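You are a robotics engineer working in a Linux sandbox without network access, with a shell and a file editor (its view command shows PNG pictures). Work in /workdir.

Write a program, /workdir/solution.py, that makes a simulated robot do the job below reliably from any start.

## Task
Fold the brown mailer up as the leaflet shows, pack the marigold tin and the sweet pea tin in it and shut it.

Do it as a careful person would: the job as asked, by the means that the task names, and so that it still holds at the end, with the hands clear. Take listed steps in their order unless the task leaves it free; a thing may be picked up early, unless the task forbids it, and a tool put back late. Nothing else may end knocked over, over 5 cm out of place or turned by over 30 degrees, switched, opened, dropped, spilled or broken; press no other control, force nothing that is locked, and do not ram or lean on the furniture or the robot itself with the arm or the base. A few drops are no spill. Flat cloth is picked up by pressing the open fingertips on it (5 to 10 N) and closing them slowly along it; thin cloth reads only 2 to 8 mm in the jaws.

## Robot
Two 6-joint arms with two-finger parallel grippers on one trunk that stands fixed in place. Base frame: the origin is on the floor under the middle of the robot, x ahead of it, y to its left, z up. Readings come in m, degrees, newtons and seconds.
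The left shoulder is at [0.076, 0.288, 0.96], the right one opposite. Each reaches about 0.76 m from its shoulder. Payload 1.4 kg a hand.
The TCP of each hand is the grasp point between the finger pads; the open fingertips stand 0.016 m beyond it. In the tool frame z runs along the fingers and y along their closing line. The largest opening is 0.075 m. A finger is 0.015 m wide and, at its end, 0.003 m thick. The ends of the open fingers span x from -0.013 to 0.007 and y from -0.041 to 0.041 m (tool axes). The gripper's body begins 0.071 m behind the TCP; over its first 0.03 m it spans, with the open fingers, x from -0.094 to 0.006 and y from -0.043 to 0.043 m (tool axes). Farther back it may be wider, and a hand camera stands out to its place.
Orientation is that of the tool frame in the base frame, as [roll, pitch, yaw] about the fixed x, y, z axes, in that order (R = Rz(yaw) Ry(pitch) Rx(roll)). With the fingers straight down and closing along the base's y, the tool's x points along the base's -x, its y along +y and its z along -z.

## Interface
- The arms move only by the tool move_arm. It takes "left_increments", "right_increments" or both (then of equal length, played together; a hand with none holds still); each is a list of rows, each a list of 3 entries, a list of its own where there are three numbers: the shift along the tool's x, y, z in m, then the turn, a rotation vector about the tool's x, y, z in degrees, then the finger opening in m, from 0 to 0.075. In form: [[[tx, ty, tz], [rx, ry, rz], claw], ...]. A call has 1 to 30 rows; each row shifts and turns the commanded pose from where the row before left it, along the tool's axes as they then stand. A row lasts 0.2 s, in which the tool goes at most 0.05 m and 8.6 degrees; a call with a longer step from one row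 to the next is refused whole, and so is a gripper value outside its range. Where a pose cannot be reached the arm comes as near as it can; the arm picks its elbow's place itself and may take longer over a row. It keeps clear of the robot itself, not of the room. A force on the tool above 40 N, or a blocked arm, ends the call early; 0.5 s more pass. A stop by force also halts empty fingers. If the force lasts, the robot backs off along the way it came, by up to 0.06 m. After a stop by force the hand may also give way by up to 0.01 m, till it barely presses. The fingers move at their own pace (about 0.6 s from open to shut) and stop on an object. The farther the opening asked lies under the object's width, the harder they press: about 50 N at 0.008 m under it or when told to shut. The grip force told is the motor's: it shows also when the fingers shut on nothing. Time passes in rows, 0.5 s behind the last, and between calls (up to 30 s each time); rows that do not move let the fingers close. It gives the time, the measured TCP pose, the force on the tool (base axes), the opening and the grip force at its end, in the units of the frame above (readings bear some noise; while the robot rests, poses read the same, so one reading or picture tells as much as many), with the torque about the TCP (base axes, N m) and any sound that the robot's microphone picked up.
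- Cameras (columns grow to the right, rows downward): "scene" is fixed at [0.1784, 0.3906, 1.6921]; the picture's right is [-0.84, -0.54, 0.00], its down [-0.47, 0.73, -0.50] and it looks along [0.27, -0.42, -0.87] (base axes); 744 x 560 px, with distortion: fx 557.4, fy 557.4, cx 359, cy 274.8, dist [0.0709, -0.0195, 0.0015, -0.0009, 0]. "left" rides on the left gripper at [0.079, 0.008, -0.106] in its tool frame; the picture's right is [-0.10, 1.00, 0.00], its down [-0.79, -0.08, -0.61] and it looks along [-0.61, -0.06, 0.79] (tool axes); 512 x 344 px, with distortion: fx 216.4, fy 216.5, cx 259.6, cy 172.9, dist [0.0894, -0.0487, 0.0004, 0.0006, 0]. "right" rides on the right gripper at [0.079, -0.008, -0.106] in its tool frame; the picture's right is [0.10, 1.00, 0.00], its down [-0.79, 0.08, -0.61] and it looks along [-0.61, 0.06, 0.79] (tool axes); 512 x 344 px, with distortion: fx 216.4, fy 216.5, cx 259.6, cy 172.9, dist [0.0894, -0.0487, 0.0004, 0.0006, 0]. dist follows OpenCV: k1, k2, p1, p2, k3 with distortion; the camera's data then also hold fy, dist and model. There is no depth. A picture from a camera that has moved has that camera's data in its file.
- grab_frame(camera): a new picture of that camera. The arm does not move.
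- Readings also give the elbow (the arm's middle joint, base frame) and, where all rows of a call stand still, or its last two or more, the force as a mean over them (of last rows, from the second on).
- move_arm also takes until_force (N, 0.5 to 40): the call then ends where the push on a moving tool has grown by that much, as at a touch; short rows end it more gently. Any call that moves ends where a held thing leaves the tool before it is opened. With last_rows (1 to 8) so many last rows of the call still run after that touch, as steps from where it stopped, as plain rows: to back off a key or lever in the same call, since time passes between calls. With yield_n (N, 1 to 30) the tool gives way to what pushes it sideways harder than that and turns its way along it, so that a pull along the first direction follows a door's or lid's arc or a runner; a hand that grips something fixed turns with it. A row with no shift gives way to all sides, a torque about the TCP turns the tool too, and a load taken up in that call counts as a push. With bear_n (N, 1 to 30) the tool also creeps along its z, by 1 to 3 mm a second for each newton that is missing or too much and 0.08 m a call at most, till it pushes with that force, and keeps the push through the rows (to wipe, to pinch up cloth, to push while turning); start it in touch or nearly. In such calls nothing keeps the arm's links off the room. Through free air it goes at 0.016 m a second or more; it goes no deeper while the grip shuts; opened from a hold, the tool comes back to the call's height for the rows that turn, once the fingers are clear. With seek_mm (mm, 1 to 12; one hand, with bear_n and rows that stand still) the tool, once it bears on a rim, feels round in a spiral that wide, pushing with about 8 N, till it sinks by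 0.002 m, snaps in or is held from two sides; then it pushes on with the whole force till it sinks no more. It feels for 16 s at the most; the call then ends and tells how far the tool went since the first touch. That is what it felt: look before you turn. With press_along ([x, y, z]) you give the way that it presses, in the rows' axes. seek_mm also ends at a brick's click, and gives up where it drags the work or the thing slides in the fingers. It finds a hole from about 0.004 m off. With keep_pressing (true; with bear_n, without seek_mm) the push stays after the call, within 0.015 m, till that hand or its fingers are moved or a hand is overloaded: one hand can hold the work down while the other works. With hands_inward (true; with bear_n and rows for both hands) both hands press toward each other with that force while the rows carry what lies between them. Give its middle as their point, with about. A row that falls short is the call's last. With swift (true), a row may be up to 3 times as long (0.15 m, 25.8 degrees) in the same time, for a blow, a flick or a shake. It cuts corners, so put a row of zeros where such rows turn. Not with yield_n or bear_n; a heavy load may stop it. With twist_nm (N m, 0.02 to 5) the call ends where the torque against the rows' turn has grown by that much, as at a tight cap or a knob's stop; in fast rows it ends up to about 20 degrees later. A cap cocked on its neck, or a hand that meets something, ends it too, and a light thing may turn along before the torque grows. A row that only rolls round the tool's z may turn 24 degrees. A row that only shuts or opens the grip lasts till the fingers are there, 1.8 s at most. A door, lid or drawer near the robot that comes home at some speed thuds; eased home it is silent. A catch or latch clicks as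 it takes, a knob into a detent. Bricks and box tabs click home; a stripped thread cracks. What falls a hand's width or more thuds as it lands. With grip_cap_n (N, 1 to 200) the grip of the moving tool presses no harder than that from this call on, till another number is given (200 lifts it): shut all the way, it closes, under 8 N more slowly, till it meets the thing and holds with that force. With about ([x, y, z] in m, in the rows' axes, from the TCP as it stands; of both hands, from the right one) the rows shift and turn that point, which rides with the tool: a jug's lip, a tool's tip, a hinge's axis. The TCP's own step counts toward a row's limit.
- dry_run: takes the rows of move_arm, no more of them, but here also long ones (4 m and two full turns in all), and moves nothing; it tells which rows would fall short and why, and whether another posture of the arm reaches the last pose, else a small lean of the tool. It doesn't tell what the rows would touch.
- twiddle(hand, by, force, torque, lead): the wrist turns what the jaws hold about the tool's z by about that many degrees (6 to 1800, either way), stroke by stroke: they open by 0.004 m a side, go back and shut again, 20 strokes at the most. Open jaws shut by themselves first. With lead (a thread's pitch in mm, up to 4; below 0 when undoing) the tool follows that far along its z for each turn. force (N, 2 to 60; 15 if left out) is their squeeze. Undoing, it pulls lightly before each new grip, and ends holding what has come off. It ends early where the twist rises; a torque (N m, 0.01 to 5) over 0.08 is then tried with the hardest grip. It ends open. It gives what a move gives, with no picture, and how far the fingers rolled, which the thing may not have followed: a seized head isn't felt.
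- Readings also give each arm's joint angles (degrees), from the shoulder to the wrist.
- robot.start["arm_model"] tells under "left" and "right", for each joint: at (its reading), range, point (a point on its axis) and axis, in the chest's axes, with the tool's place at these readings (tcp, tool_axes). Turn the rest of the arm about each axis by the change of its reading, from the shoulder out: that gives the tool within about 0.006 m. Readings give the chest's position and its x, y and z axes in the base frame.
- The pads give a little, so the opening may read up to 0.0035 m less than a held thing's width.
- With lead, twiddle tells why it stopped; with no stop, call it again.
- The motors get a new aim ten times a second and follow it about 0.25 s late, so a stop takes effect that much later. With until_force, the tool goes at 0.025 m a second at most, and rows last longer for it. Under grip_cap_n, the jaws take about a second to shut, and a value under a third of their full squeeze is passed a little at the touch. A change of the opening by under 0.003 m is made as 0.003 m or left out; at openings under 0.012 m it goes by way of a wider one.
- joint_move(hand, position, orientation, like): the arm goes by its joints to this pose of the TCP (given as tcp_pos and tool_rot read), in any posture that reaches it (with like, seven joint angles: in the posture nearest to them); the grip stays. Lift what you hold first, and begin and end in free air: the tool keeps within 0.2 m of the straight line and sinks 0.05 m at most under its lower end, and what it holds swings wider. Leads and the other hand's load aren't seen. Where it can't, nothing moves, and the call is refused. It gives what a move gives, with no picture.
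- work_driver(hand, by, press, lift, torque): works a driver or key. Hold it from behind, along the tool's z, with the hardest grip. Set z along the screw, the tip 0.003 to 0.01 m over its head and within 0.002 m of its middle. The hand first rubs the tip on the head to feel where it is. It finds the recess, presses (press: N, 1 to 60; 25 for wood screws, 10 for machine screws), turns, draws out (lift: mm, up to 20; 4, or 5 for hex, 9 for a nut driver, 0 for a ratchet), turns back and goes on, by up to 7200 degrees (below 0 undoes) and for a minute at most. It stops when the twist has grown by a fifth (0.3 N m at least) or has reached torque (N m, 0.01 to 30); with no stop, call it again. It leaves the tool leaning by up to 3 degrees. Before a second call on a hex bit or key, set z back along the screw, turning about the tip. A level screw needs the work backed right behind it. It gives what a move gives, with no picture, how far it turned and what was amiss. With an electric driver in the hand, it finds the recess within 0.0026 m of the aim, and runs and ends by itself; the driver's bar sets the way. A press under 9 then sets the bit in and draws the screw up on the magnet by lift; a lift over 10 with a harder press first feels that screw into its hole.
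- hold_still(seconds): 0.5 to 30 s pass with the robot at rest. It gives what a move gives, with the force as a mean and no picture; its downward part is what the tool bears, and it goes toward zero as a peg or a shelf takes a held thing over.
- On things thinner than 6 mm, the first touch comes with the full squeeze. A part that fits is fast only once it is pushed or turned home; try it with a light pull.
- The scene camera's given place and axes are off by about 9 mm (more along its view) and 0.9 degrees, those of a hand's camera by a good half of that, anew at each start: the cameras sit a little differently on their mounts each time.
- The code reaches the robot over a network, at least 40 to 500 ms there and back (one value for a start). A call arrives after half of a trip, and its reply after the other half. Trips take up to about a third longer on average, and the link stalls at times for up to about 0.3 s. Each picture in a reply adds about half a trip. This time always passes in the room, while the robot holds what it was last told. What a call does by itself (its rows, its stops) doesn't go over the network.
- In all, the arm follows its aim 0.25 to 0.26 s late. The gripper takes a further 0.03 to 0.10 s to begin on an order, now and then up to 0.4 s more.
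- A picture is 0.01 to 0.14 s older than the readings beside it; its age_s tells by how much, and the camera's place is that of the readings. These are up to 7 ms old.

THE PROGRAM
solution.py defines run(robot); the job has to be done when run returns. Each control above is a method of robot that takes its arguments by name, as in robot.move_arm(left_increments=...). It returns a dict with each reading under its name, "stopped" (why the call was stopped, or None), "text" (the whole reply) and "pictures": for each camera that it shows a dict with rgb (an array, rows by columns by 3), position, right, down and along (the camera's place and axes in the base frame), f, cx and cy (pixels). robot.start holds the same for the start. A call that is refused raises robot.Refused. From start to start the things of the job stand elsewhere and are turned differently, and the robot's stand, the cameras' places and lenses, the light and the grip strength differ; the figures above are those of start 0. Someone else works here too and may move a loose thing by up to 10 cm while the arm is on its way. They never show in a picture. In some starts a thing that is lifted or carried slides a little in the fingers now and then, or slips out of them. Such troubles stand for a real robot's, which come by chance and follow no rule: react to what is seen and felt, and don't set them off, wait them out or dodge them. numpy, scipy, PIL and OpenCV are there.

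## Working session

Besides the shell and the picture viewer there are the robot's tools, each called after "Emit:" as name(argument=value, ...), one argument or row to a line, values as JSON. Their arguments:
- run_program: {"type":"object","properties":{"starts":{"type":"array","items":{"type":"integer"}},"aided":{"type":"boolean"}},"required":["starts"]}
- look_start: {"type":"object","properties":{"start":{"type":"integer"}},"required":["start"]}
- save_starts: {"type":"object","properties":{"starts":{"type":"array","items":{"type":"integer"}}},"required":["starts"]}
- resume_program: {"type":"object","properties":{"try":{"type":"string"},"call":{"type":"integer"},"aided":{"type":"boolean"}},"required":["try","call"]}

Start 0 reads:
t: 0.0
left_tcp_pos: [0.3233, 0.08, 0.9535]
left_tool_rot: [-179.5, 0.1, 179.7]
left_wrist_force: [0.0, 0.2, -0.3]
left_torque: [-0.02, -0.02, -0.01]
left_opening: 0.0751
left_grasp_force: 0.0
left_joint angles: [35.4, 23.2, 0.0, 82.5, 73.9, 89.6, 35.2]
left_elbow: [0.1609, 0.2279, 1.2029]
right_tcp_pos: [0.307, -0.5492, 0.9537]
right_tool_rot: [-179.2, 0.0, 179.7]
right_wrist_force: [0.0, -0.4, 0.3]
right_torque: [0.04, -0.02, 0.01]
right_opening: 0.0751
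right_grasp_force: 0.0
right_joint angles: [-40.3, 24.4, 0.0, 80.8, 74.3, 90.6, -40.0]
right_elbow: [0.158, -0.3828, 1.2001]
chest position: [0.0, 0.0, 0.9599]
chest axes: [[1.0, -0.0004, 0.0], [0.0004, 1.0, 0.0], [0.0, 0.0, 1.0]]
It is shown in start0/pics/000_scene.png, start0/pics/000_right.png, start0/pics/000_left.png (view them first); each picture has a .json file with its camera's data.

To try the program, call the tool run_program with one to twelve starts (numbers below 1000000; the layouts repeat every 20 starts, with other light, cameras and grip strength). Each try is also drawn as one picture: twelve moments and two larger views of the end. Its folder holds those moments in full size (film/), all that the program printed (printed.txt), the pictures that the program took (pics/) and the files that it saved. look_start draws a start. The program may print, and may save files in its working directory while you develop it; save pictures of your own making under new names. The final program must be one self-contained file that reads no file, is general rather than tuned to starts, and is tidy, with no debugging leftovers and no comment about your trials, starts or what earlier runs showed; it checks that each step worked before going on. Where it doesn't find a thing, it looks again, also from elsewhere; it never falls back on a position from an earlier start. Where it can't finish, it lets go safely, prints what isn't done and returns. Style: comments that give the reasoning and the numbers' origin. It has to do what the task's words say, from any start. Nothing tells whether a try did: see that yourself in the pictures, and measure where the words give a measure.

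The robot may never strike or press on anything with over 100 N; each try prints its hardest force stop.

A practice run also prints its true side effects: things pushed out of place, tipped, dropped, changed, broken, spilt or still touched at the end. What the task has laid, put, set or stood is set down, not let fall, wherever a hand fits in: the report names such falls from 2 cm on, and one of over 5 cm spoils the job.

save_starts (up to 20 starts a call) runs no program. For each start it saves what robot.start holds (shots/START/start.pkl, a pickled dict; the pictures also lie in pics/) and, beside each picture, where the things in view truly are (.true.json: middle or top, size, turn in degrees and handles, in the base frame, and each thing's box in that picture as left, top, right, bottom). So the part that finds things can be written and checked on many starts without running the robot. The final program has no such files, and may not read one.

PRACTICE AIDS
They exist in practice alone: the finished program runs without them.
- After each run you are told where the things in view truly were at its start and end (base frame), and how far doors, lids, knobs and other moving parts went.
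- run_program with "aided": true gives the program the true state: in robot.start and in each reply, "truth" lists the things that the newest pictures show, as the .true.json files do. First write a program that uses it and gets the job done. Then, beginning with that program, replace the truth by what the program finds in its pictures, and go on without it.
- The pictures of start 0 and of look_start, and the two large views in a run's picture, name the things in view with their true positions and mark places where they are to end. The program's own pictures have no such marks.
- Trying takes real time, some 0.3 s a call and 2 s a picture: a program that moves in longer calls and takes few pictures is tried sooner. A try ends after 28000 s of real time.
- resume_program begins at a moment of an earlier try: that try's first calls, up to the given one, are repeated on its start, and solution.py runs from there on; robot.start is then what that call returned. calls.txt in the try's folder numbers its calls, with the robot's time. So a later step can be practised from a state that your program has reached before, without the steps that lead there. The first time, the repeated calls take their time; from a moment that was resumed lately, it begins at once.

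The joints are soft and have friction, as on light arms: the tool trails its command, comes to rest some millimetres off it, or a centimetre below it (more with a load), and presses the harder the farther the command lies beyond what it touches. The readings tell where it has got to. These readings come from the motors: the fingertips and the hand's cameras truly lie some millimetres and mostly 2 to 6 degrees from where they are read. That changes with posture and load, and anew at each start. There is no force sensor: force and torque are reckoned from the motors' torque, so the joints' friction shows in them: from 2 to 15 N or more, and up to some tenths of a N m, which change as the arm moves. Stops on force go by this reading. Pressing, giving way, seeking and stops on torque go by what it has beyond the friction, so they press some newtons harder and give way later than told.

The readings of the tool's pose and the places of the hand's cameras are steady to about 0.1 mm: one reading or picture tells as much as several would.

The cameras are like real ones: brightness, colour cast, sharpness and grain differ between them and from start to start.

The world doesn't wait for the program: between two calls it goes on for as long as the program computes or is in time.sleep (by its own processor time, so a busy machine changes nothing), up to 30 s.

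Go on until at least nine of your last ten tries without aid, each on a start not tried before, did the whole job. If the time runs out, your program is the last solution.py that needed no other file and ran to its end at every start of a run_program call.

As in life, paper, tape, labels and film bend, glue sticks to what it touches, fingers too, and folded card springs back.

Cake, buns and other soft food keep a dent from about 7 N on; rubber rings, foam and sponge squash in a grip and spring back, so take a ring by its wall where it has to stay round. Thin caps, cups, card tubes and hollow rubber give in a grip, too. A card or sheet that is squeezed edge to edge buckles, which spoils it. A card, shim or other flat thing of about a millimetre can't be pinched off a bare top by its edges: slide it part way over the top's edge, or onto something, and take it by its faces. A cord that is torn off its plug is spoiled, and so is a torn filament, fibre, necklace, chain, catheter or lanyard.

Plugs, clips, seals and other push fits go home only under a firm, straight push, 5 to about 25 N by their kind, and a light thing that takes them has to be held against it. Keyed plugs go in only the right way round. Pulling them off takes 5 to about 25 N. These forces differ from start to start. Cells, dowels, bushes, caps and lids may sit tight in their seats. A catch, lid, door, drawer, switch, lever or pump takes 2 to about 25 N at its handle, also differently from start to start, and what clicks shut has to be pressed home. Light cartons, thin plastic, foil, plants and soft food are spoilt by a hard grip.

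```bash
cd /workdir; ls -laR . | head -50; cat start0/pics/*.json; nproc; free -g; python3 -c "import cv2, scipy, numpy; print(cv2.__version__, scipy.__version__, numpy.__version__)"
```

```text
.:
total 16
drwxr-xr-x  4 agent agent 4096 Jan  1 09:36 .
drwxr-xr-x 22 root  root  4096 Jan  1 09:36 ..
drwxr-xr-x  2 agent agent 4096 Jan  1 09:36 pics
drwxr-xr-x  3 agent agent 4096 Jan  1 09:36 start0

./pics:
total 8
drwxr-xr-x 2 agent agent 4096 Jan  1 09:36 .
drwxr-xr-x 4 agent agent 4096 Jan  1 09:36 ..

./start0:
total 12
drwxr-xr-x 3 agent agent 4096 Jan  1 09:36 .
drwxr-xr-x 4 agent agent 4096 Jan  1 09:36 ..
drwxr-xr-x 2 agent agent 4096 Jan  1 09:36 pics

./start0/pics:
total 1224
drwxr-xr-x 2 agent agent   4096 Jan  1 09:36 .
drwxr-xr-x 3 agent agent   4096 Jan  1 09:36 ..
-rw-r--r-- 1 agent agent    277 Jan  1  1970 000_left.json
-rw-r--r-- 1 agent agent 301389 Jan  1  1970 000_left.png
-rw-r--r-- 1 agent agent    277 Jan  1  1970 000_right.json
-rw-r--r-- 1 agent agent 254107 Jan  1  1970 000_right.png
-rw-r--r-- 1 agent agent    278 Jan  1  1970 000_scene.json
-rw-r--r-- 1 agent agent 668416 Jan  1  1970 000_scene.png
{"position": [0.2441, 0.0894, 1.059], "right": [0.1008, 0.9949, -0.0099], "down": [0.7864, -0.0737, 0.6133], "along": [0.6095, -0.0696, -0.7898], "f": 216.4, "cx": 259.6, "cy": 172.9, "fy": 216.5, "dist": [0.0894, -0.0487, 0.0004, 0.0006, 0], "model": "radial", "age_s": 0.101}{"position": [0.2272, -0.5552, 1.0604], "right": [-0.0942, 0.9955, -0.0152], "down": [0.7876, 0.0839, 0.6104], "along": [0.6088, 0.0455, -0.792], "f": 216.4, "cx": 259.6, "cy": 172.9, "fy": 216.5, "dist": [0.0894, -0.0487, 0.0004, 0.0006, 0], "model": "radial", "age_s": 0.096}{"position": [0.1784, 0.3906, 1.6921], "right": [-0.8411, -0.5409, 0.0], "down": [-0.4692, 0.7296, -0.4975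], "along": [0.2691, -0.4185, -0.8674], "f": 557.4, "cx": 359.0, "cy": 274.8, "fy": 557.4, "dist": [0.0709, -0.0195, 0.0015, -0.0009, 0], "model": "radial", "age_s": 0.111}2
               total        used        free      shared  buff/cache   available
Mem:               3           0           3           0           0           3
Swap:              0           0           0
4.12.0 1.16.1 2.3.5
```

View /workdir/start0/pics/000_scene.png

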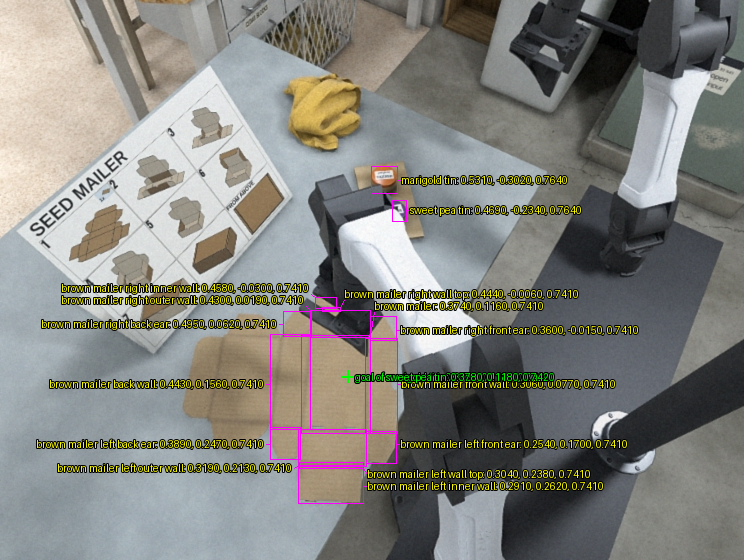

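View /workdir/start0/pics/000_left.png

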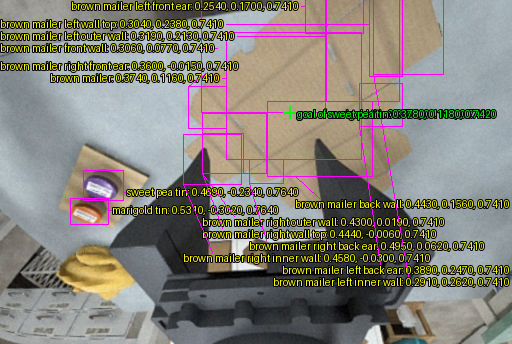

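View /workdir/start0/pics/000_right.png

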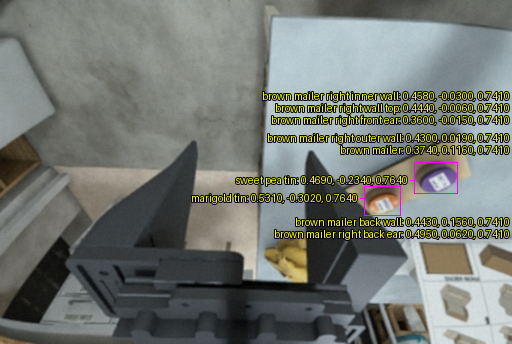

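Emit:
save_starts(
  starts=[0,1,2,3,4,5,6,7,8,9,10,11,12,13,14,15,16,17,18,19],
)

```text
shots/0: start.pkl, pics/000_scene.true.json, pics/000_right.true.json, pics/000_left.true.json
shots/1: start.pkl, pics/000_scene.true.json, pics/000_right.true.json, pics/000_left.true.json
shots/2: start.pkl, pics/000_scene.true.json, pics/000_right.true.json, pics/000_left.true.json
shots/3: start.pkl, pics/000_scene.true.json, pics/000_right.true.json, pics/000_left.true.json
shots/4: start.pkl, pics/000_scene.true.json, pics/000_right.true.json, pics/000_left.true.json
shots/5: start.pkl, pics/000_scene.true.json, pics/000_right.true.json, pics/000_left.true.json
shots/6: start.pkl, pics/000_scene.true.json, pics/000_right.true.json, pics/000_left.true.json
shots/7: start.pkl, pics/000_scene.true.json, pics/000_right.true.json, pics/000_left.true.json
shots/8: start.pkl, pics/000_scene.true.json, pics/000_right.true.json, pics/000_left.true.json
shots/9: start.pkl, pics/000_scene.true.json, pics/000_right.true.json, pics/000_left.true.json
shots/10: start.pkl, pics/000_scene.true.json, pics/000_right.true.json, pics/000_left.true.json
shots/11: start.pkl, pics/000_scene.true.json, pics/000_right.true.json, pics/000_left.true.json
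shots/12: start.pkl, pics/000_scene.true.json, pics/000_right.true.json, pics/000_left.true.json
shots/13: start.pkl, pics/000_scene.true.json, pics/000_right.true.json, pics/000_left.true.json
shots/14: start.pkl, pics/000_scene.true.json, pics/000_right.true.json, pics/000_left.true.json
shots/15: start.pkl, pics/000_scene.true.json, pics/000_right.true.json, pics/000_left.true.json
shots/16: start.pkl, pics/000_scene.true.json, pics/000_right.true.json, pics/000_left.true.json
shots/17: start.pkl, pics/000_scene.true.json, pics/000_right.true.json, pics/000_left.true.json
shots/18: start.pkl, pics/000_scene.true.json, pics/000_right.true.json, pics/000_left.true.json
shots/19: start.pkl, pics/000_scene.true.json, pics/000_right.true.json, pics/000_left.true.json
```

```bash
cd /workdir; ls -R shots/0; cat shots/0/pics/000_scene.true.json; python3 -c "
import pickle
d=pickle.load(open('shots/0/start.pkl','rb'))
for k,v in d.items():
    if k=='pictures':
        for c,p in v.items(): print(c,{a:(b.shape if a=='rgb' else b) for a,b in p.items()})
    else: print(k,':',v)
"
```

```text
shots/0:
pics
start.pkl

shots/0/pics:
000_left.json
000_left.png
000_left.true.json
000_right.json
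000_right.png
000_right.true.json
000_scene.json
000_scene.png
000_scene.true.json
{"time_s": 0.0, "things": [{"name": "brown mailer", "centre": [0.374, 0.116, 0.741], "size": [0.171, 0.107, 0.002], "yaw": -60.0, "tilt": 0, "foot_top_z": [0.74, 0.742], "box": [301, 335, 370, 433]}, {"name": "marigold tin", "centre": [0.531, -0.302, 0.764], "size": [0.053, 0.053, 0.026], "yaw": 38.0, "tilt": 0, "foot_top_z": [0.751, 0.777], "box": [371, 166, 397, 193]}, {"name": "brown mailer inside", "top": [0.378, 0.118, 0.742], "size": [0.132, 0.081], "yaw": -60.0}, {"name": "sweet pea tin", "centre": [0.469, -0.234, 0.764], "size": [0.053, 0.053, 0.026], "yaw": 47.0, "tilt": 0, "foot_top_z": [0.751, 0.777], "box": [392, 200, 406, 221]}, {"name": "brown mailer front wall", "centre": [0.306, 0.077, 0.741], "moves": "turns", "axis": [-0.5, 0.87, 0.0], "pivot": [0.328, 0.089, 0.741], "now": 0.0, "shut_open": [90.0, 0.0], "box": [365, 338, 397, 433]}, {"name": "brown mailer right front ear", "centre": [0.36, -0.015, 0.741], "handles": [[0.372, -0.029, 0.741]], "moves": "turns", "axis": [-0.87, -0.5, 0.0], "pivot": [0.346, 0.004, 0.741], "now": -0.0, "shut_open": [90.0, 0.0], "box": [370, 316, 396, 340]}, {"name": "brown mailer left front ear", "centre": [0.254, 0.17, 0.741], "handles": [[0.248, 0.188, 0.741]], "moves": "turns", "axis": [0.87, 0.5, 0.0], "pivot": [0.263, 0.149, 0.741], "now": -0.0, "shut_open": [90.0, 0.0], "box": [366, 431, 396, 463]}, {"name": "brown mailer right outer wall", "centre": [0.43, 0.019, 0.741], "moves": "turns", "axis": [-0.87, -0.5, 0.0], "pivot": [0.417, 0.042, 0.741], "now": -0.0, "shut_open": [90.0, 0.0], "box": [310, 310, 370, 337]}, {"name": "brown mailer left outer wall", "centre": [0.319, 0.213, 0.741], "moves": "turns", "axis": [0.87, 0.5, 0.0], "pivot":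 [0.332, 0.19, 0.741], "now": -0.0, "shut_open": [90.0, 0.0], "box": [298, 429, 366, 466]}, {"name": "brown mailer back wall", "centre": [0.443, 0.156, 0.741], "moves": "turns", "axis": [0.5, -0.87, 0.0], "pivot": [0.421, 0.143, 0.741], "now": -0.0, "shut_open": [90.0, 0.0], "box": [270, 334, 310, 429]}, {"name": "brown mailer right wall top", "centre": [0.444, -0.006, 0.741], "moves": "turns", "axis": [-0.87, -0.5, 0.0], "pivot": [0.443, -0.004, 0.741], "now": 0.0, "shut_open": [90.0, 0.0], "box": [322, 307, 340, 311]}, {"name": "brown mailer left wall top", "centre": [0.304, 0.238, 0.741], "moves": "turns", "axis": [0.87, 0.5, 0.0], "pivot": [0.306, 0.236, 0.741], "now": 0.0, "shut_open": [90.0, 0.0], "box": [299, 462, 363, 468]}, {"name": "brown mailer right back ear", "centre": [0.495, 0.062, 0.741], "handles": [[0.501, 0.044, 0.741]], "moves": "turns", "axis": [-0.87, -0.5, 0.0], "pivot": [0.485, 0.083, 0.741], "now": 0.0, "shut_open": [90.0, 0.0], "box": [283, 311, 311, 336]}, {"name": "brown mailer right inner wall", "centre": [0.458, -0.03, 0.741], "handles": [[0.467, -0.045, 0.741]], "moves": "turns", "axis": [-0.87, -0.5, 0.0], "pivot": [0.445, -0.008, 0.741], "now": 0.0, "shut_open": [90.0, 0.0], "box": [315, 297, 336, 308]}, {"name": "brown mailer left back ear", "centre": [0.389, 0.247, 0.741], "handles": [[0.376, 0.261, 0.741]], "moves": "turns", "axis": [0.87, 0.5, 0.0], "pivot": [0.402, 0.228, 0.741], "now": 0.0, "shut_open": [90.0, 0.0], "box": [270, 427, 300, 459]}, {"name": "brown mailer left inner wall", "centre": [0.291, 0.262, 0.741], "handles": [[0.282, 0.277, 0.741]], "moves": "turns", "axis": [0.87, 0.5, 0.0], "pivot": [0.303, 0.24, 0.741], "now": 0.0, "shut_open": [90.0, 0.0], "box": [298, 465, 363, 503]}]}stopped : None
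text : t: 0.0
left_tcp_pos: [0.3233, 0.08, 0.9535]
left_tool_rot: [-179.5, 0.1, 179.7]
left_wrist_force: [0.0, 0.2, -0.3]
left_torque: [-0.02, -0.02, -0.01]
left_opening: 0.0751
left_grasp_force: 0.0
left_joint angles: [35.4, 23.2, 0.0, 82.5, 73.9, 89.6, 35.2]
left_elbow: [0.1609, 0.2279, 1.2029]
right_tcp_pos: [0.307, -0.5492, 0.9537]
right_tool_rot: [-179.2, 0.0, 179.7]
right_wrist_force: [0.0, -0.4, 0.3]
right_torque: [0.04, -0.02, 0.01]
right_opening: 0.0751
right_grasp_force: 0.0
right_joint angles: [-40.3, 24.4, 0.0, 80.8, 74.3, 90.6, -40.0]
right_elbow: [0.158, -0.3828, 1.2001]
chest position: [0.0, 0.0, 0.9599]
chest axes: [[1.0, -0.0004, 0.0], [0.0004, 1.0, 0.0], [0.0, 0.0, 1.0]]
t : 0.0
left_tcp_pos : [0.3233, 0.08, 0.9535]
left_tool_rot : [-179.5, 0.1, 179.7]
left_wrist_force : [0.0, 0.2, -0.3]
left_torque : [-0.02, -0.02, -0.01]
left_opening : 0.0751
left_grasp_force : 0.0
left_joint angles : [35.4, 23.2, 0.0, 82.5, 73.9, 89.6, 35.2]
left_elbow : [0.1609, 0.2279, 1.2029]
right_tcp_pos : [0.307, -0.5492, 0.9537]
right_tool_rot : [-179.2, 0.0, 179.7]
right_wrist_force : [0.0, -0.4, 0.3]
right_torque : [0.04, -0.02, 0.01]
right_opening : 0.0751
right_grasp_force : 0.0
right_joint angles : [-40.3, 24.4, 0.0, 80.8, 74.3, 90.6, -40.0]
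right_elbow : [0.158, -0.3828, 1.2001]
chest position : [0.0, 0.0, 0.9599]
chest axes : [[1.0, -0.0004, 0.0], [0.0004, 1.0, 0.0], [0.0, 0.0, 1.0]]
scene {'position': array([0.1784, 0.3906, 1.6921]), 'right': array([-0.8411, -0.5409,  0.    ]), 'down': array([-0.4692,  0.7296, -0.4975]), 'along': array([ 0.2691, -0.4185, -0.8674]), 'f': 557.4, 'cx': 359.0, 'cy': 274.8, 'fy': 557.4, 'dist': array([ 0.0709, -0.0195,  0.0015, -0.0009,  0.    ]), 'model': 'radial', 'age_s': 0.111, 'rgb': (560, 744, 3)}
right {'position': array([ 0.2272, -0.5552,  1.0604]), 'right': array([-0.0942,  0.9955, -0.0152]), 'down': array([0.7876, 0.0839, 0.6104]), 'along': array([ 0.6088,  0.0455, -0.792 ]), 'f': 216.4, 'cx': 259.6, 'cy': 172.9, 'fy': 216.5, 'dist': array([ 0.0894, -0.0487,  0.0004,  0.0006,  0.    ]), 'model': 'radial', 'age_s': 0.096, 'rgb': (344, 512, 3)}
left {'position': array([0.2441, 0.0894, 1.059 ]), 'right': array([ 0.1008,  0.9949, -0.0099]), 'down': array([ 0.7864, -0.0737,  0.6133]), 'along': array([ 0.6095, -0.0696, -0.7898]), 'f': 216.4, 'cx': 259.6, 'cy': 172.9, 'fy': 216.5, 'dist': array([ 0.0894, -0.0487,  0.0004,  0.0006,  0.    ]), 'model': 'radial', 'age_s': 0.101, 'rgb': (344, 512, 3)}
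arm_model : {'left': {'at': [35.44, 23.25, 0.0, 82.48, 73.92, 89.63, 35.21], 'range': [[-148.0, 173.0], [-88.0, 118.0], [0.0, 0.0], [2.0, 175.0], [-88.0, 88.0], [2.0, 178.0], [-118.0, 118.0]], 'point': [[0.06, 0.3, -0.0409], [0.0763, 0.2884, 0.0], [0.0763, 0.2884, 0.0], [0.1612, 0.228, 0.2426], [0.3665, 0.0818, 0.2339], [0.3991, 0.0586, 0.1601], [0.367, 0.0812, 0.1246]], 'axis': [[0.0, 0.0, -1.0], [0.5799, 0.8147, 0.0], [0.0, 0.0, 0.0], [0.5799, 0.8147, 0.0], [0.5799, 0.8147, 0.0], [0.8147, -0.5799, 0.0061], [-0.0012, 0.0088, 1.0]], 'slides': [False, False, False, False, False, False, False], 'tcp': [0.3231, 0.0802, -0.0064], 'tool_axes': [[-1.0, 0.0041, -0.0012], [0.0041, 1.0, -0.0088], [0.0012, -0.0088, -1.0]]}, 'right': {'at': [-40.27, 24.36, 0.0, 80.81, 74.3, 90.64, -40.05], 'range': [[-148.0, 173.0], [-88.0, 118.0], [0.0, 0.0], [2.0, 175.0], [-88.0, 88.0], [2.0, 178.0], [-118.0, 118.0]], 'point': [[0.06, -0.3, -0.0409], [0.0753, -0.3129, 0.0], [0.0753, -0.3129, 0.0], [0.1584, -0.3833, 0.2405], [0.3507, -0.5463, 0.2343], [0.3814, -0.5723, 0.1607], [0.3513, -0.5473, 0.125]], 'axis': [[0.0, 0.0, 1.0], [0.6465, 0.763, 0.0], [0.0, 0.0, 0.0], [0.6465, 0.763, 0.0], [0.6465, 0.763, 0.0], [-0.7629, 0.6464, -0.0093], [-0.0001, -0.0146, -0.9999]], 'slides': [False, False, False, False, False, False, False], 'tcp': [0.3072, -0.549, -0.006], 'tool_axes': [[-1.0, 0.004, 0.0001], [0.004, 0.9999, -0.0146], [-0.0001, -0.0146, -0.9999]]}}
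```

```bash
cd /workdir; python3 -c "
import json
for s in range(20):
    seen={}
    for c in ['scene','left','right']:
        for t in json.load(open(f'shots/{s}/pics/000_{c}.true.json'))['things']:
            seen.setdefault(t['name'],t)
    m=seen.get('brown mailer')
    print(s, m and (m['centre'],m['size'],m['yaw']), [ (n,t['centre'],t['size']) for n,t in seen.items() if 'tin' in n], [n for n in seen if 'mailer' not in n and 'tin' not in n], len(seen))
    if s<3: print(list(seen))
"
python3 -c "
from PIL import Image
for k in range(5):
    im=Image.new('RGB',(744*2,560*2))
    for i in range(4):
        im.paste(Image.open(f'shots/{k*4+i}/pics/000_scene.png'),((i%2)*744,(i//2)*560))
    im.save(f'/tmp/m{k}.png')
"
```

```text
0 ([0.374, 0.116, 0.741], [0.171, 0.107, 0.002], -60.0) [('marigold tin', [0.531, -0.302, 0.764], [0.053, 0.053, 0.026]), ('sweet pea tin', [0.469, -0.234, 0.764], [0.053, 0.053, 0.026])] [] 16
['brown mailer', 'marigold tin', 'brown mailer inside', 'sweet pea tin', 'brown mailer front wall', 'brown mailer right front ear', 'brown mailer left front ear', 'brown mailer right outer wall', 'brown mailer left outer wall', 'brown mailer back wall', 'brown mailer right wall top', 'brown mailer left wall top', 'brown mailer right back ear', 'brown mailer right inner wall', 'brown mailer left back ear', 'brown mailer left inner wall']
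1 ([0.205, 0.174, 0.741], [0.171, 0.107, 0.002], -76.0) [('marigold tin', [0.243, -0.078, 0.764], [0.053, 0.053, 0.026]), ('sweet pea tin', [0.335, -0.082, 0.764], [0.053, 0.053, 0.026]), ('seed tin board', [0.289, -0.08, 0.745], [0.11, 0.2, 0.011])] [] 16
['brown mailer', 'marigold tin', 'brown mailer inside', 'sweet pea tin', 'brown mailer left lid wing', 'brown mailer lid', 'brown mailer back wall', 'brown mailer left back ear', 'brown mailer tuck flap', 'seed tin board', 'brown mailer right lid wing', 'brown mailer right inner wall', 'brown mailer left outer wall', 'brown mailer right wall top', 'brown mailer left wall top', 'brown mailer right back ear']
2 ([0.29, 0.258, 0.741], [0.171, 0.107, 0.002], -86.0) [('marigold tin', [0.412, -0.043, 0.764], [0.053, 0.053, 0.026]), ('sweet pea tin', [0.32, -0.05, 0.764], [0.053, 0.053, 0.026])] [] 16
['brown mailer', 'marigold tin', 'brown mailer inside', 'sweet pea tin', 'brown mailer left outer wall', 'brown mailer left back ear', 'brown mailer left wall top', 'brown mailer left inner wall', 'brown mailer left front ear', 'brown mailer left lid wing', 'brown mailer back wall', 'brown mailer front wall', 'brown mailer lid', 'brown mailer tuck flap', 'brown mailer right back ear', 'brown mailer right outer wall']
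3 ([0.391, 0.16, 0.741], [0.171, 0.107, 0.002], -121.0) [('marigold tin', [0.411, -0.24, 0.764], [0.053, 0.053, 0.026]), ('sweet pea tin', [0.488, -0.19, 0.764], [0.053, 0.053, 0.026])] [] 16
4 ([0.36, 0.143, 0.741], [0.171, 0.107, 0.002], -116.0) [('marigold tin', [0.485, -0.129, 0.764], [0.053, 0.053, 0.026]), ('sweet pea tin', [0.399, -0.095, 0.764], [0.053, 0.053, 0.026])] [] 16
5 ([0.336, 0.158, 0.741], [0.171, 0.107, 0.002], -87.0) [('marigold tin', [0.469, -0.187, 0.764], [0.053, 0.053, 0.026]), ('sweet pea tin', [0.414, -0.113, 0.764], [0.053, 0.053, 0.026])] [] 16
6 ([0.439, 0.224, 0.741], [0.171, 0.107, 0.002], -109.0) [('marigold tin', [0.476, -0.135, 0.764], [0.053, 0.053, 0.026]), ('sweet pea tin', [0.551, -0.083, 0.764], [0.053, 0.053, 0.026])] [] 16
7 ([0.374, 0.243, 0.741], [0.171, 0.107, 0.002], -101.0) [('marigold tin', [0.401, -0.098, 0.764], [0.053, 0.053, 0.026]), ('sweet pea tin', [0.442, -0.181, 0.764], [0.053, 0.053, 0.026])] [] 16
8 ([0.313, 0.146, 0.741], [0.171, 0.107, 0.002], -103.0) [('marigold tin', [0.413, -0.23, 0.764], [0.053, 0.053, 0.026]), ('sweet pea tin', [0.484, -0.171, 0.764], [0.053, 0.053, 0.026])] [] 16
9 ([0.31, 0.165, 0.741], [0.171, 0.107, 0.002], -95.0) [('marigold tin', [0.437, -0.232, 0.764], [0.053, 0.053, 0.026]), ('sweet pea tin', [0.363, -0.178, 0.764], [0.053, 0.053, 0.026])] [] 16
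10 ([0.247, 0.114, 0.741], [0.171, 0.107, 0.002], -80.0) [('marigold tin', [0.261, -0.211, 0.764], [0.053, 0.053, 0.026]), ('sweet pea tin', [0.346, -0.175, 0.764], [0.053, 0.053, 0.026]), ('seed tin board', [0.303, -0.193, 0.745], [0.11, 0.2, 0.011])] [] 16
11 ([0.338, 0.143, 0.741], [0.171, 0.107, 0.002], -93.0) [('marigold tin', [0.408, -0.251, 0.764], [0.053, 0.053, 0.026]), ('sweet pea tin', [0.478, -0.191, 0.764], [0.053, 0.053, 0.026])] [] 16
12 ([0.324, -0.018, 0.741], [0.171, 0.107, 0.002], -109.0) [('marigold tin', [0.374, -0.239, 0.764], [0.053, 0.053, 0.026]), ('sweet pea tin', [0.437, -0.306, 0.764], [0.053, 0.053, 0.026]), ('seed tin board', [0.406, -0.272, 0.745], [0.11, 0.2, 0.011])] [] 16
13 ([0.329, 0.071, 0.741], [0.171, 0.107, 0.002], -116.0) [('marigold tin', [0.344, -0.22, 0.764], [0.053, 0.053, 0.026]), ('sweet pea tin', [0.407, -0.153, 0.766], [0.053, 0.053, 0.026]), ('seed tin board', [0.375, -0.187, 0.747], [0.11, 0.2, 0.011])] [] 16
14 ([0.326, 0.211, 0.741], [0.171, 0.107, 0.002], -87.0) [('marigold tin', [0.34, -0.239, 0.764], [0.053, 0.053, 0.026]), ('sweet pea tin', [0.402, -0.171, 0.764], [0.053, 0.053, 0.026])] [] 16
15 ([0.392, 0.082, 0.741], [0.171, 0.107, 0.002], -122.0) [('marigold tin', [0.423, -0.194, 0.764], [0.053, 0.053, 0.026]), ('sweet pea tin', [0.508, -0.228, 0.764], [0.053, 0.053, 0.026])] [] 16
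16 ([0.371, 0.231, 0.741], [0.171, 0.107, 0.002], -61.0) [('marigold tin', [0.487, -0.13, 0.764], [0.053, 0.053, 0.026]), ('sweet pea tin', [0.396, -0.144, 0.764], [0.053, 0.053, 0.026])] [] 16
17 ([0.356, 0.076, 0.741], [0.171, 0.107, 0.002], -77.0) [('marigold tin', [0.4, -0.254, 0.764], [0.053, 0.053, 0.026]), ('sweet pea tin', [0.49, -0.235, 0.764], [0.053, 0.053, 0.026]), ('seed tin board', [0.445, -0.244, 0.745], [0.11, 0.2, 0.011])] [] 16
18 ([0.259, 0.19, 0.741], [0.171, 0.107, 0.002], -73.0) [('marigold tin', [0.341, -0.149, 0.764], [0.053, 0.053, 0.026]), ('sweet pea tin', [0.415, -0.204, 0.764], [0.053, 0.053, 0.026]), ('seed tin board', [0.378, -0.176, 0.745], [0.11, 0.2, 0.011])] [] 16
19 ([0.475, 0.219, 0.741], [0.171, 0.107, 0.002], -94.0) [('marigold tin', [0.554, -0.193, 0.764], [0.053, 0.053, 0.026]), ('sweet pea tin', [0.559, -0.102, 0.764], [0.053, 0.053, 0.026]), ('seed tin board', [0.557, -0.147, 0.745], [0.11, 0.2, 0.011])] [] 11
```

View /tmp/m0.png

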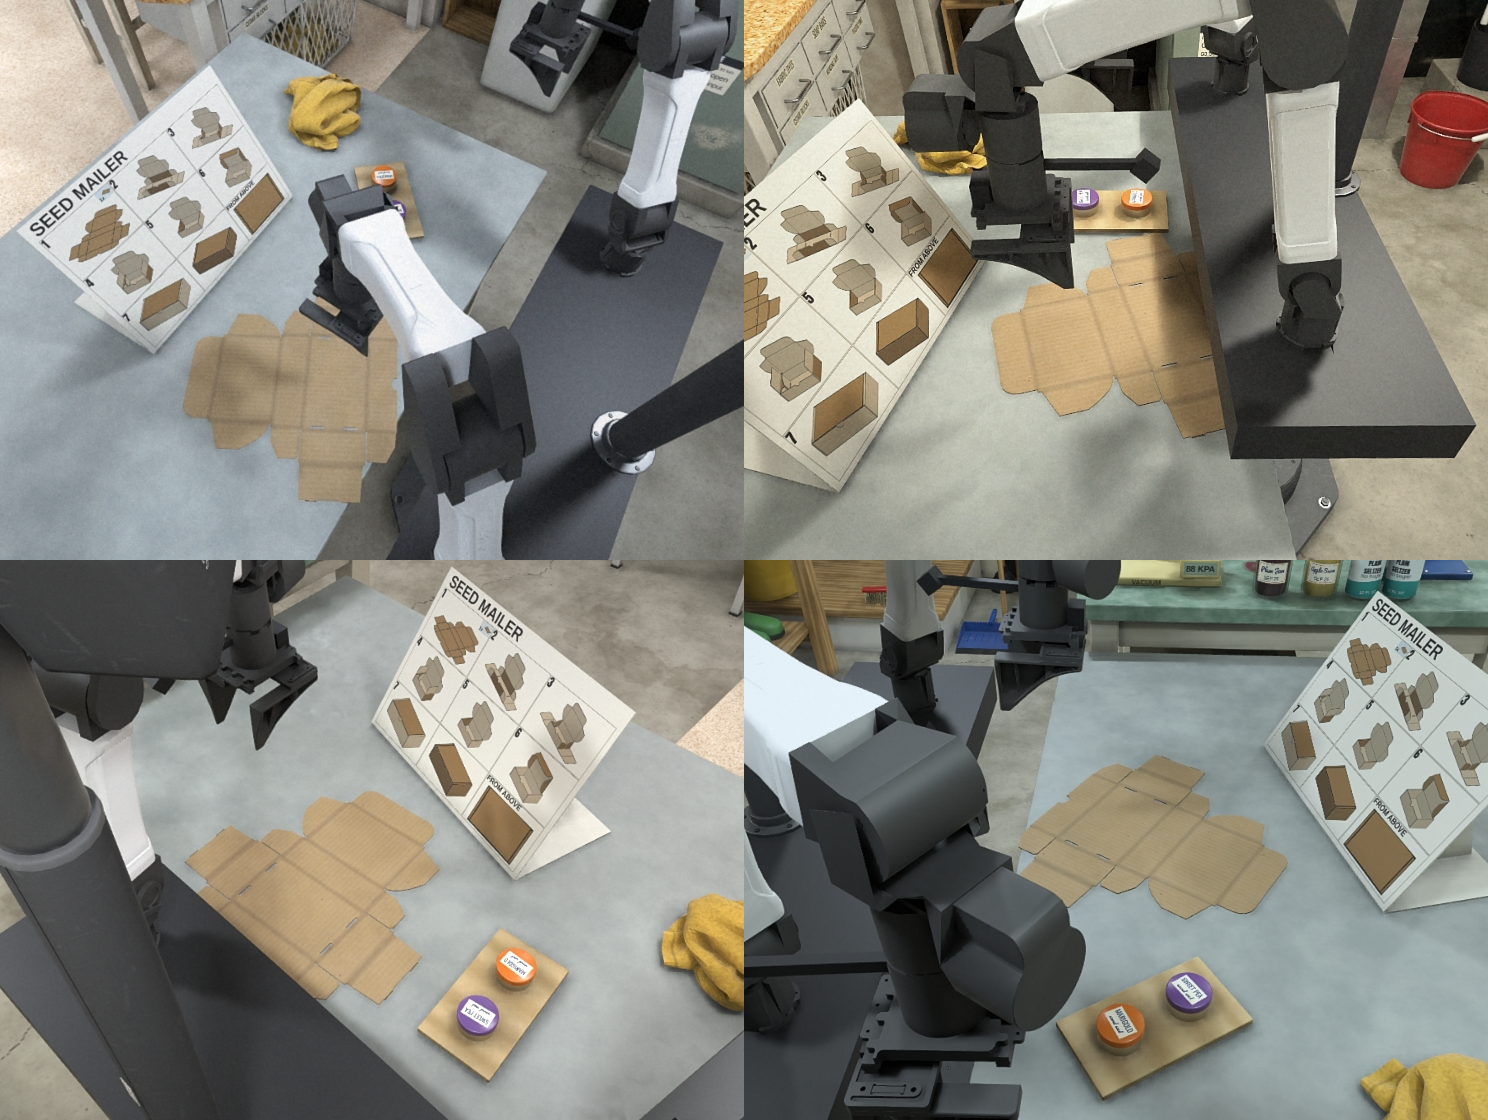

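```bash
cd /workdir; python3 -c "
from PIL import Image
im=Image.new('RGB',(496*4,373*4))
for i in range(16):
    im.paste(Image.open(f'shots/{4+i}/pics/000_scene.png').resize((496,373),Image.LANCZOS),((i%4)*496,(i//4)*373))
im.save(f'/tmp/m1.png')
"
cat > /tmp/t.py <<'E'
import json,numpy as np
# union of all parts in the mailer frame
parts={}
for s in range(20):
  for c in ['scene','left','right']:
    T=json.load(open(f'shots/{s}/pics/000_{c}.true.json'))['things']
    m=[t for t in T if t['name']=='brown mailer']
    if not m: continue
    m=m[0]; a=np.radians(m['yaw']); R=np.array([[np.cos(a),np.sin(a),0],[-np.sin(a),np.cos(a),0],[0,0,1]]); o=np.array(m['centre'])
    for t in T:
        if 'pivot' in t:
            p=parts.setdefault(t['name'],dict(c=[],p=[],a=[],h=[],so=t['shut_open'],now=[]))
            p['c'].append(R@(t['centre']-o)); p['p'].append(R@(t['pivot']-o)); p['a'].append(R@t['axis']); p['now'].append(t['now'])
            if 'handles' in t: p['h'].append(R@(t['handles'][0]-o))
np.set_printoptions(precision=1,suppress=True)
for n,p in parts.items():
    print(n[13:].ljust(18),len(p['c']),'c',np.mean(p['c'],0)*1e3,'piv',np.mean(p['p'],0)*1e3,'ax',np.mean(p['a'],0),'h',np.mean(p['h'],0)*1e3 if p['h'] else None,p['so'],min(p['now']),max(p['now']))
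E
python3 /tmp/t.py
```

```text
front wall         54 c [ -0.2 -79.3   0. ] piv [  0.  -53.6   0. ] ax [-1.  0.  0.] h None [90.0, 0.0] 0.0 0.0
right front ear    42 c [106.6 -78.3   0. ] piv [ 83.3 -80.3   0. ] ax [-0. -1.  0.] h [124.8 -74.4   0. ] [90.0, 0.0] -0.0 -0.0
left front ear     51 c [-106.7  -77.8    0. ] piv [-83.6 -80.1   0. ] ax [0. 1. 0.] h [-124.9  -73.8    0. ] [90.0, 0.0] -0.0 -0.0
right outer wall   54 c [112.   -0.2   0. ] piv [85.8 -0.3  0. ] ax [-0. -1.  0.] h None [90.0, 0.0] -0.0 -0.0
left outer wall    60 c [-111.9    0.     0. ] piv [-85.8   0.1   0. ] ax [0. 1. 0.] h None [90.0, 0.0] -0.0 -0.0
back wall          57 c [ 0.1 79.5  0. ] piv [ 0.1 53.4  0. ] ax [ 1. -0.  0.] h None [90.0, 0.0] -0.0 -0.0
right wall top     51 c [140.3  -0.3   0. ] piv [137.8  -0.4   0. ] ax [-0. -1.  0.] h None [90.0, 0.0] 0.0 0.0
left wall top      57 c [-140.2    0.3    0. ] piv [-137.8    0.2    0. ] ax [0. 1. 0.] h None [90.0, 0.0] 0.0 0.0
right back ear     57 c [106.7  77.5   0. ] piv [83.7 79.8  0. ] ax [-0. -1.  0.] h [125.1  73.7   0. ] [90.0, 0.0] 0.0 0.0
right inner wall   42 c [168.3  -0.6   0. ] piv [142.7  -0.5   0. ] ax [-0. -1.  0.] h [186.1  -0.6   0. ] [90.0, 0.0] 0.0 0.0
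left back ear      57 c [-106.5   78.1    0. ] piv [-83.1  80.    0. ] ax [0. 1. 0.] h [-124.6   74.1    0. ] [90.0, 0.0] 0.0 0.0
left inner wall    42 c [-168.     0.2    0. ] piv [-142.6    0.2    0. ] ax [-0.  1.  0.] h [-185.9    0.     0. ] [90.0, 0.0] 0.0 0.0
left lid wing      15 c [-96.5 159.9   0. ] piv [-77.3 157.2   0. ] ax [0. 1. 0.] h [-113.2  171.2    0. ] [90.0, 0.0] 0.0 0.0
lid                24 c [ -0.1 157.8   0. ] piv [  0.1 105.4   0. ] ax [ 1. -0.  0.] h None [90.0, 0.0] -0.0 -0.0
tuck flap          6 c [ -0.2 232.7   0. ] piv [ -0.3 209.8   0. ] ax [ 1. -0.  0.] h [ -0.8 248.5   0. ] [90.0, 0.0] -0.0 -0.0
right lid wing     15 c [ 97.5 159.    0. ] piv [ 78.4 156.4   0. ] ax [-0. -1.  0.] h [114.2 170.4   0. ] [90.0, 0.0] -0.2 0.0
```

View /tmp/m1.png

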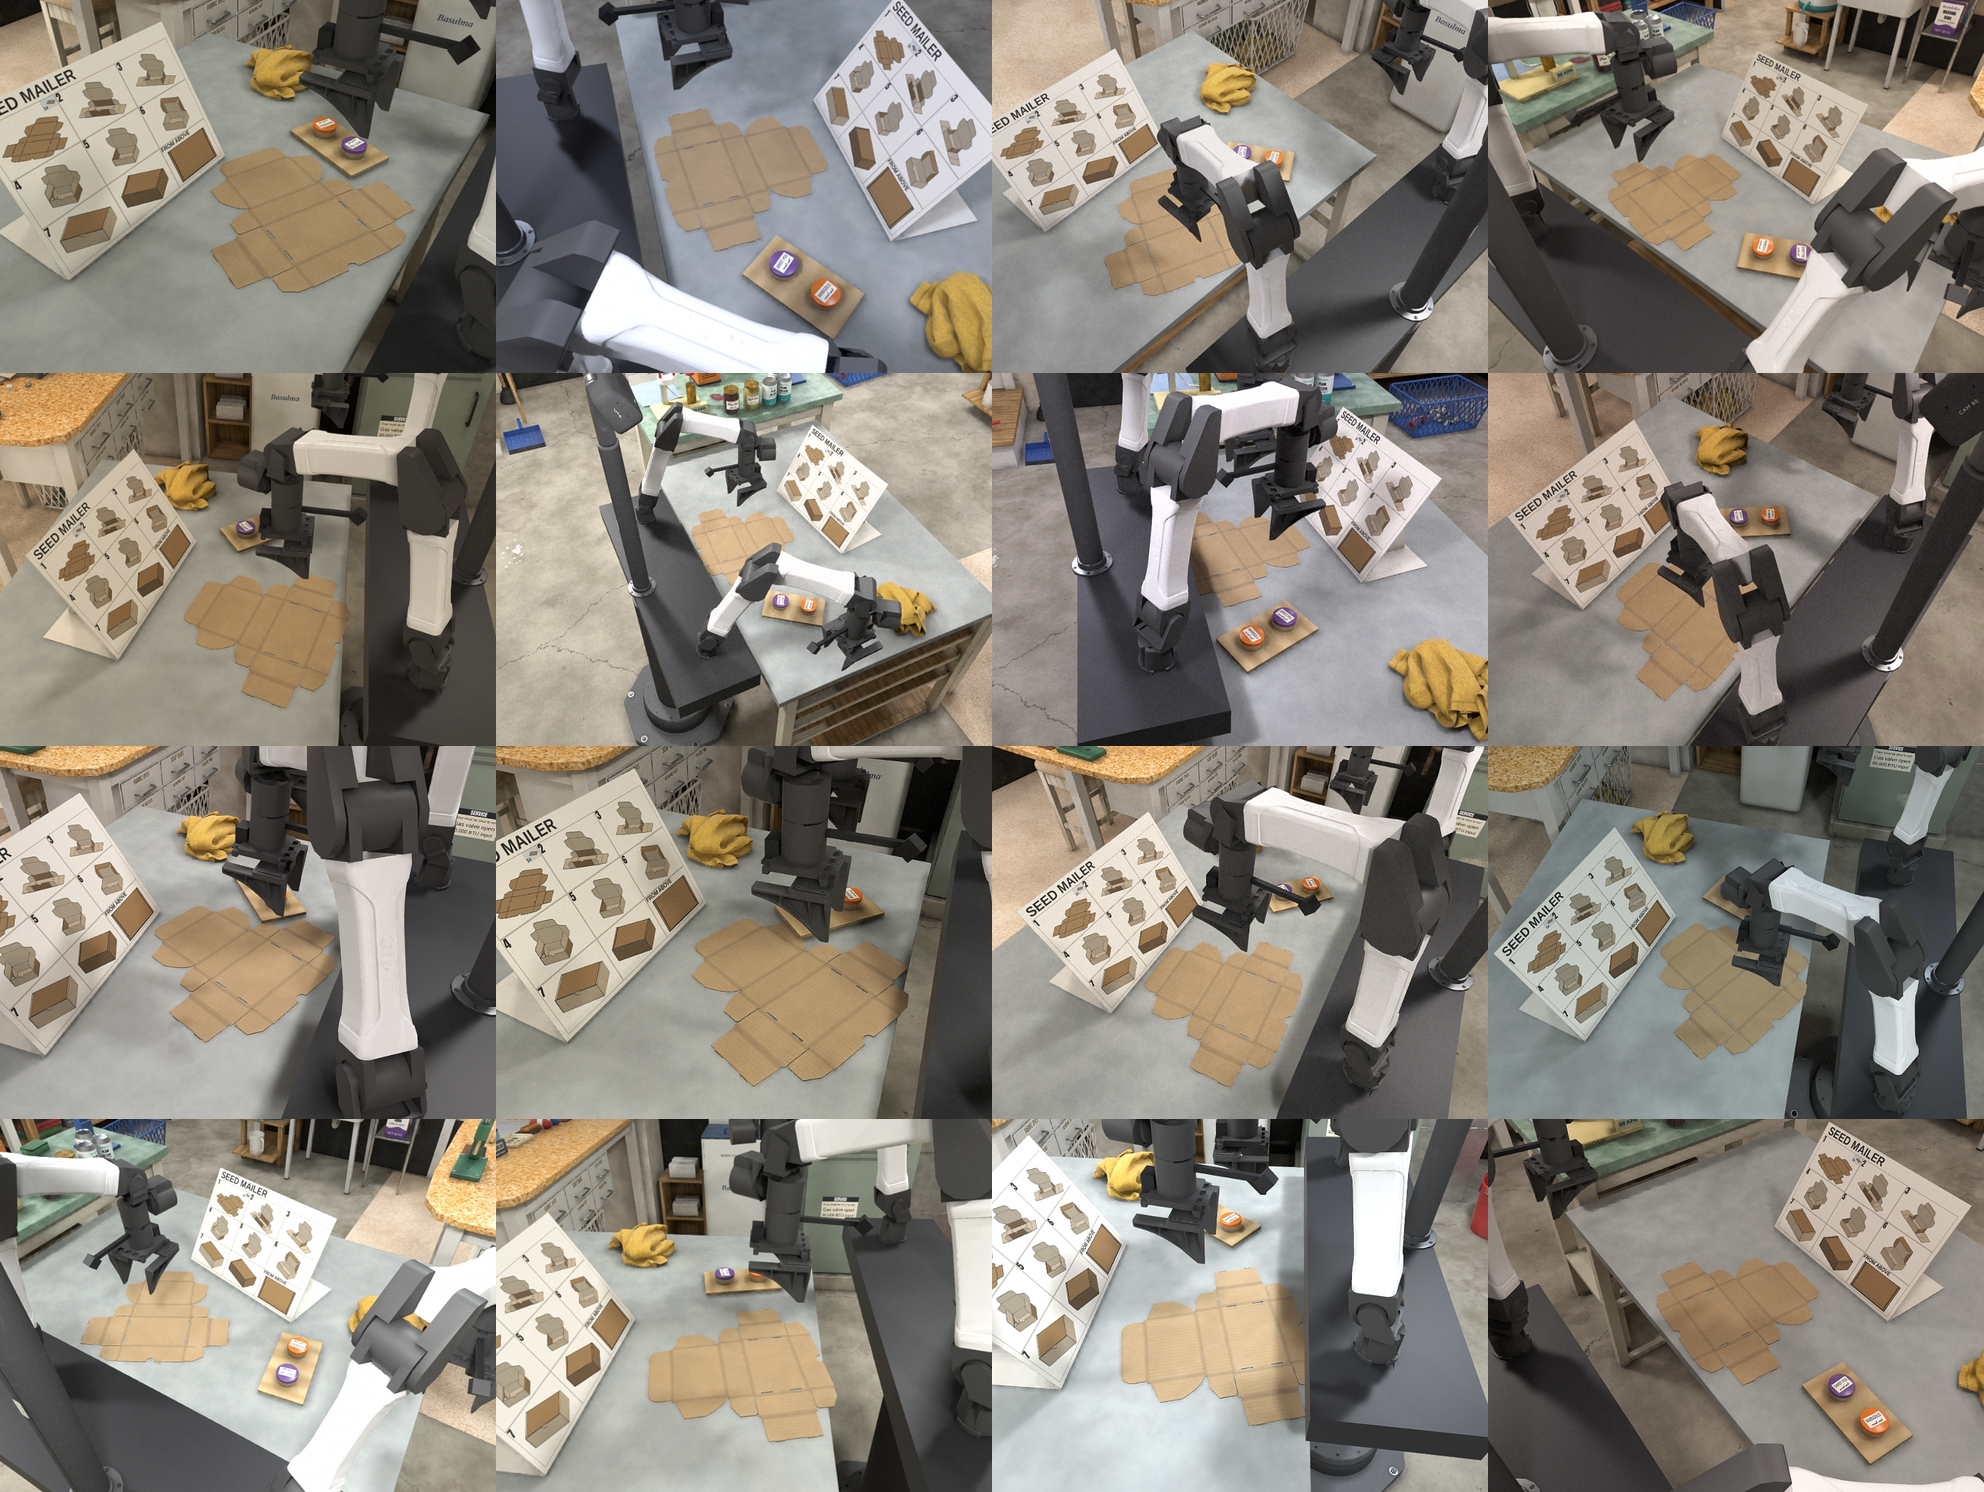

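```bash
cd /workdir; cat > /tmp/t.py <<'E'
import cv2,numpy as np
im=cv2.imread('shots/4/pics/000_scene.png')
a=cv2.resize(im[70:420,0:350],None,fx=4,fy=4,interpolation=cv2.INTER_CUBIC)
cv2.imwrite('/tmp/a.png',a)
E
python3 /tmp/t.py
```

```text
(no output)
```

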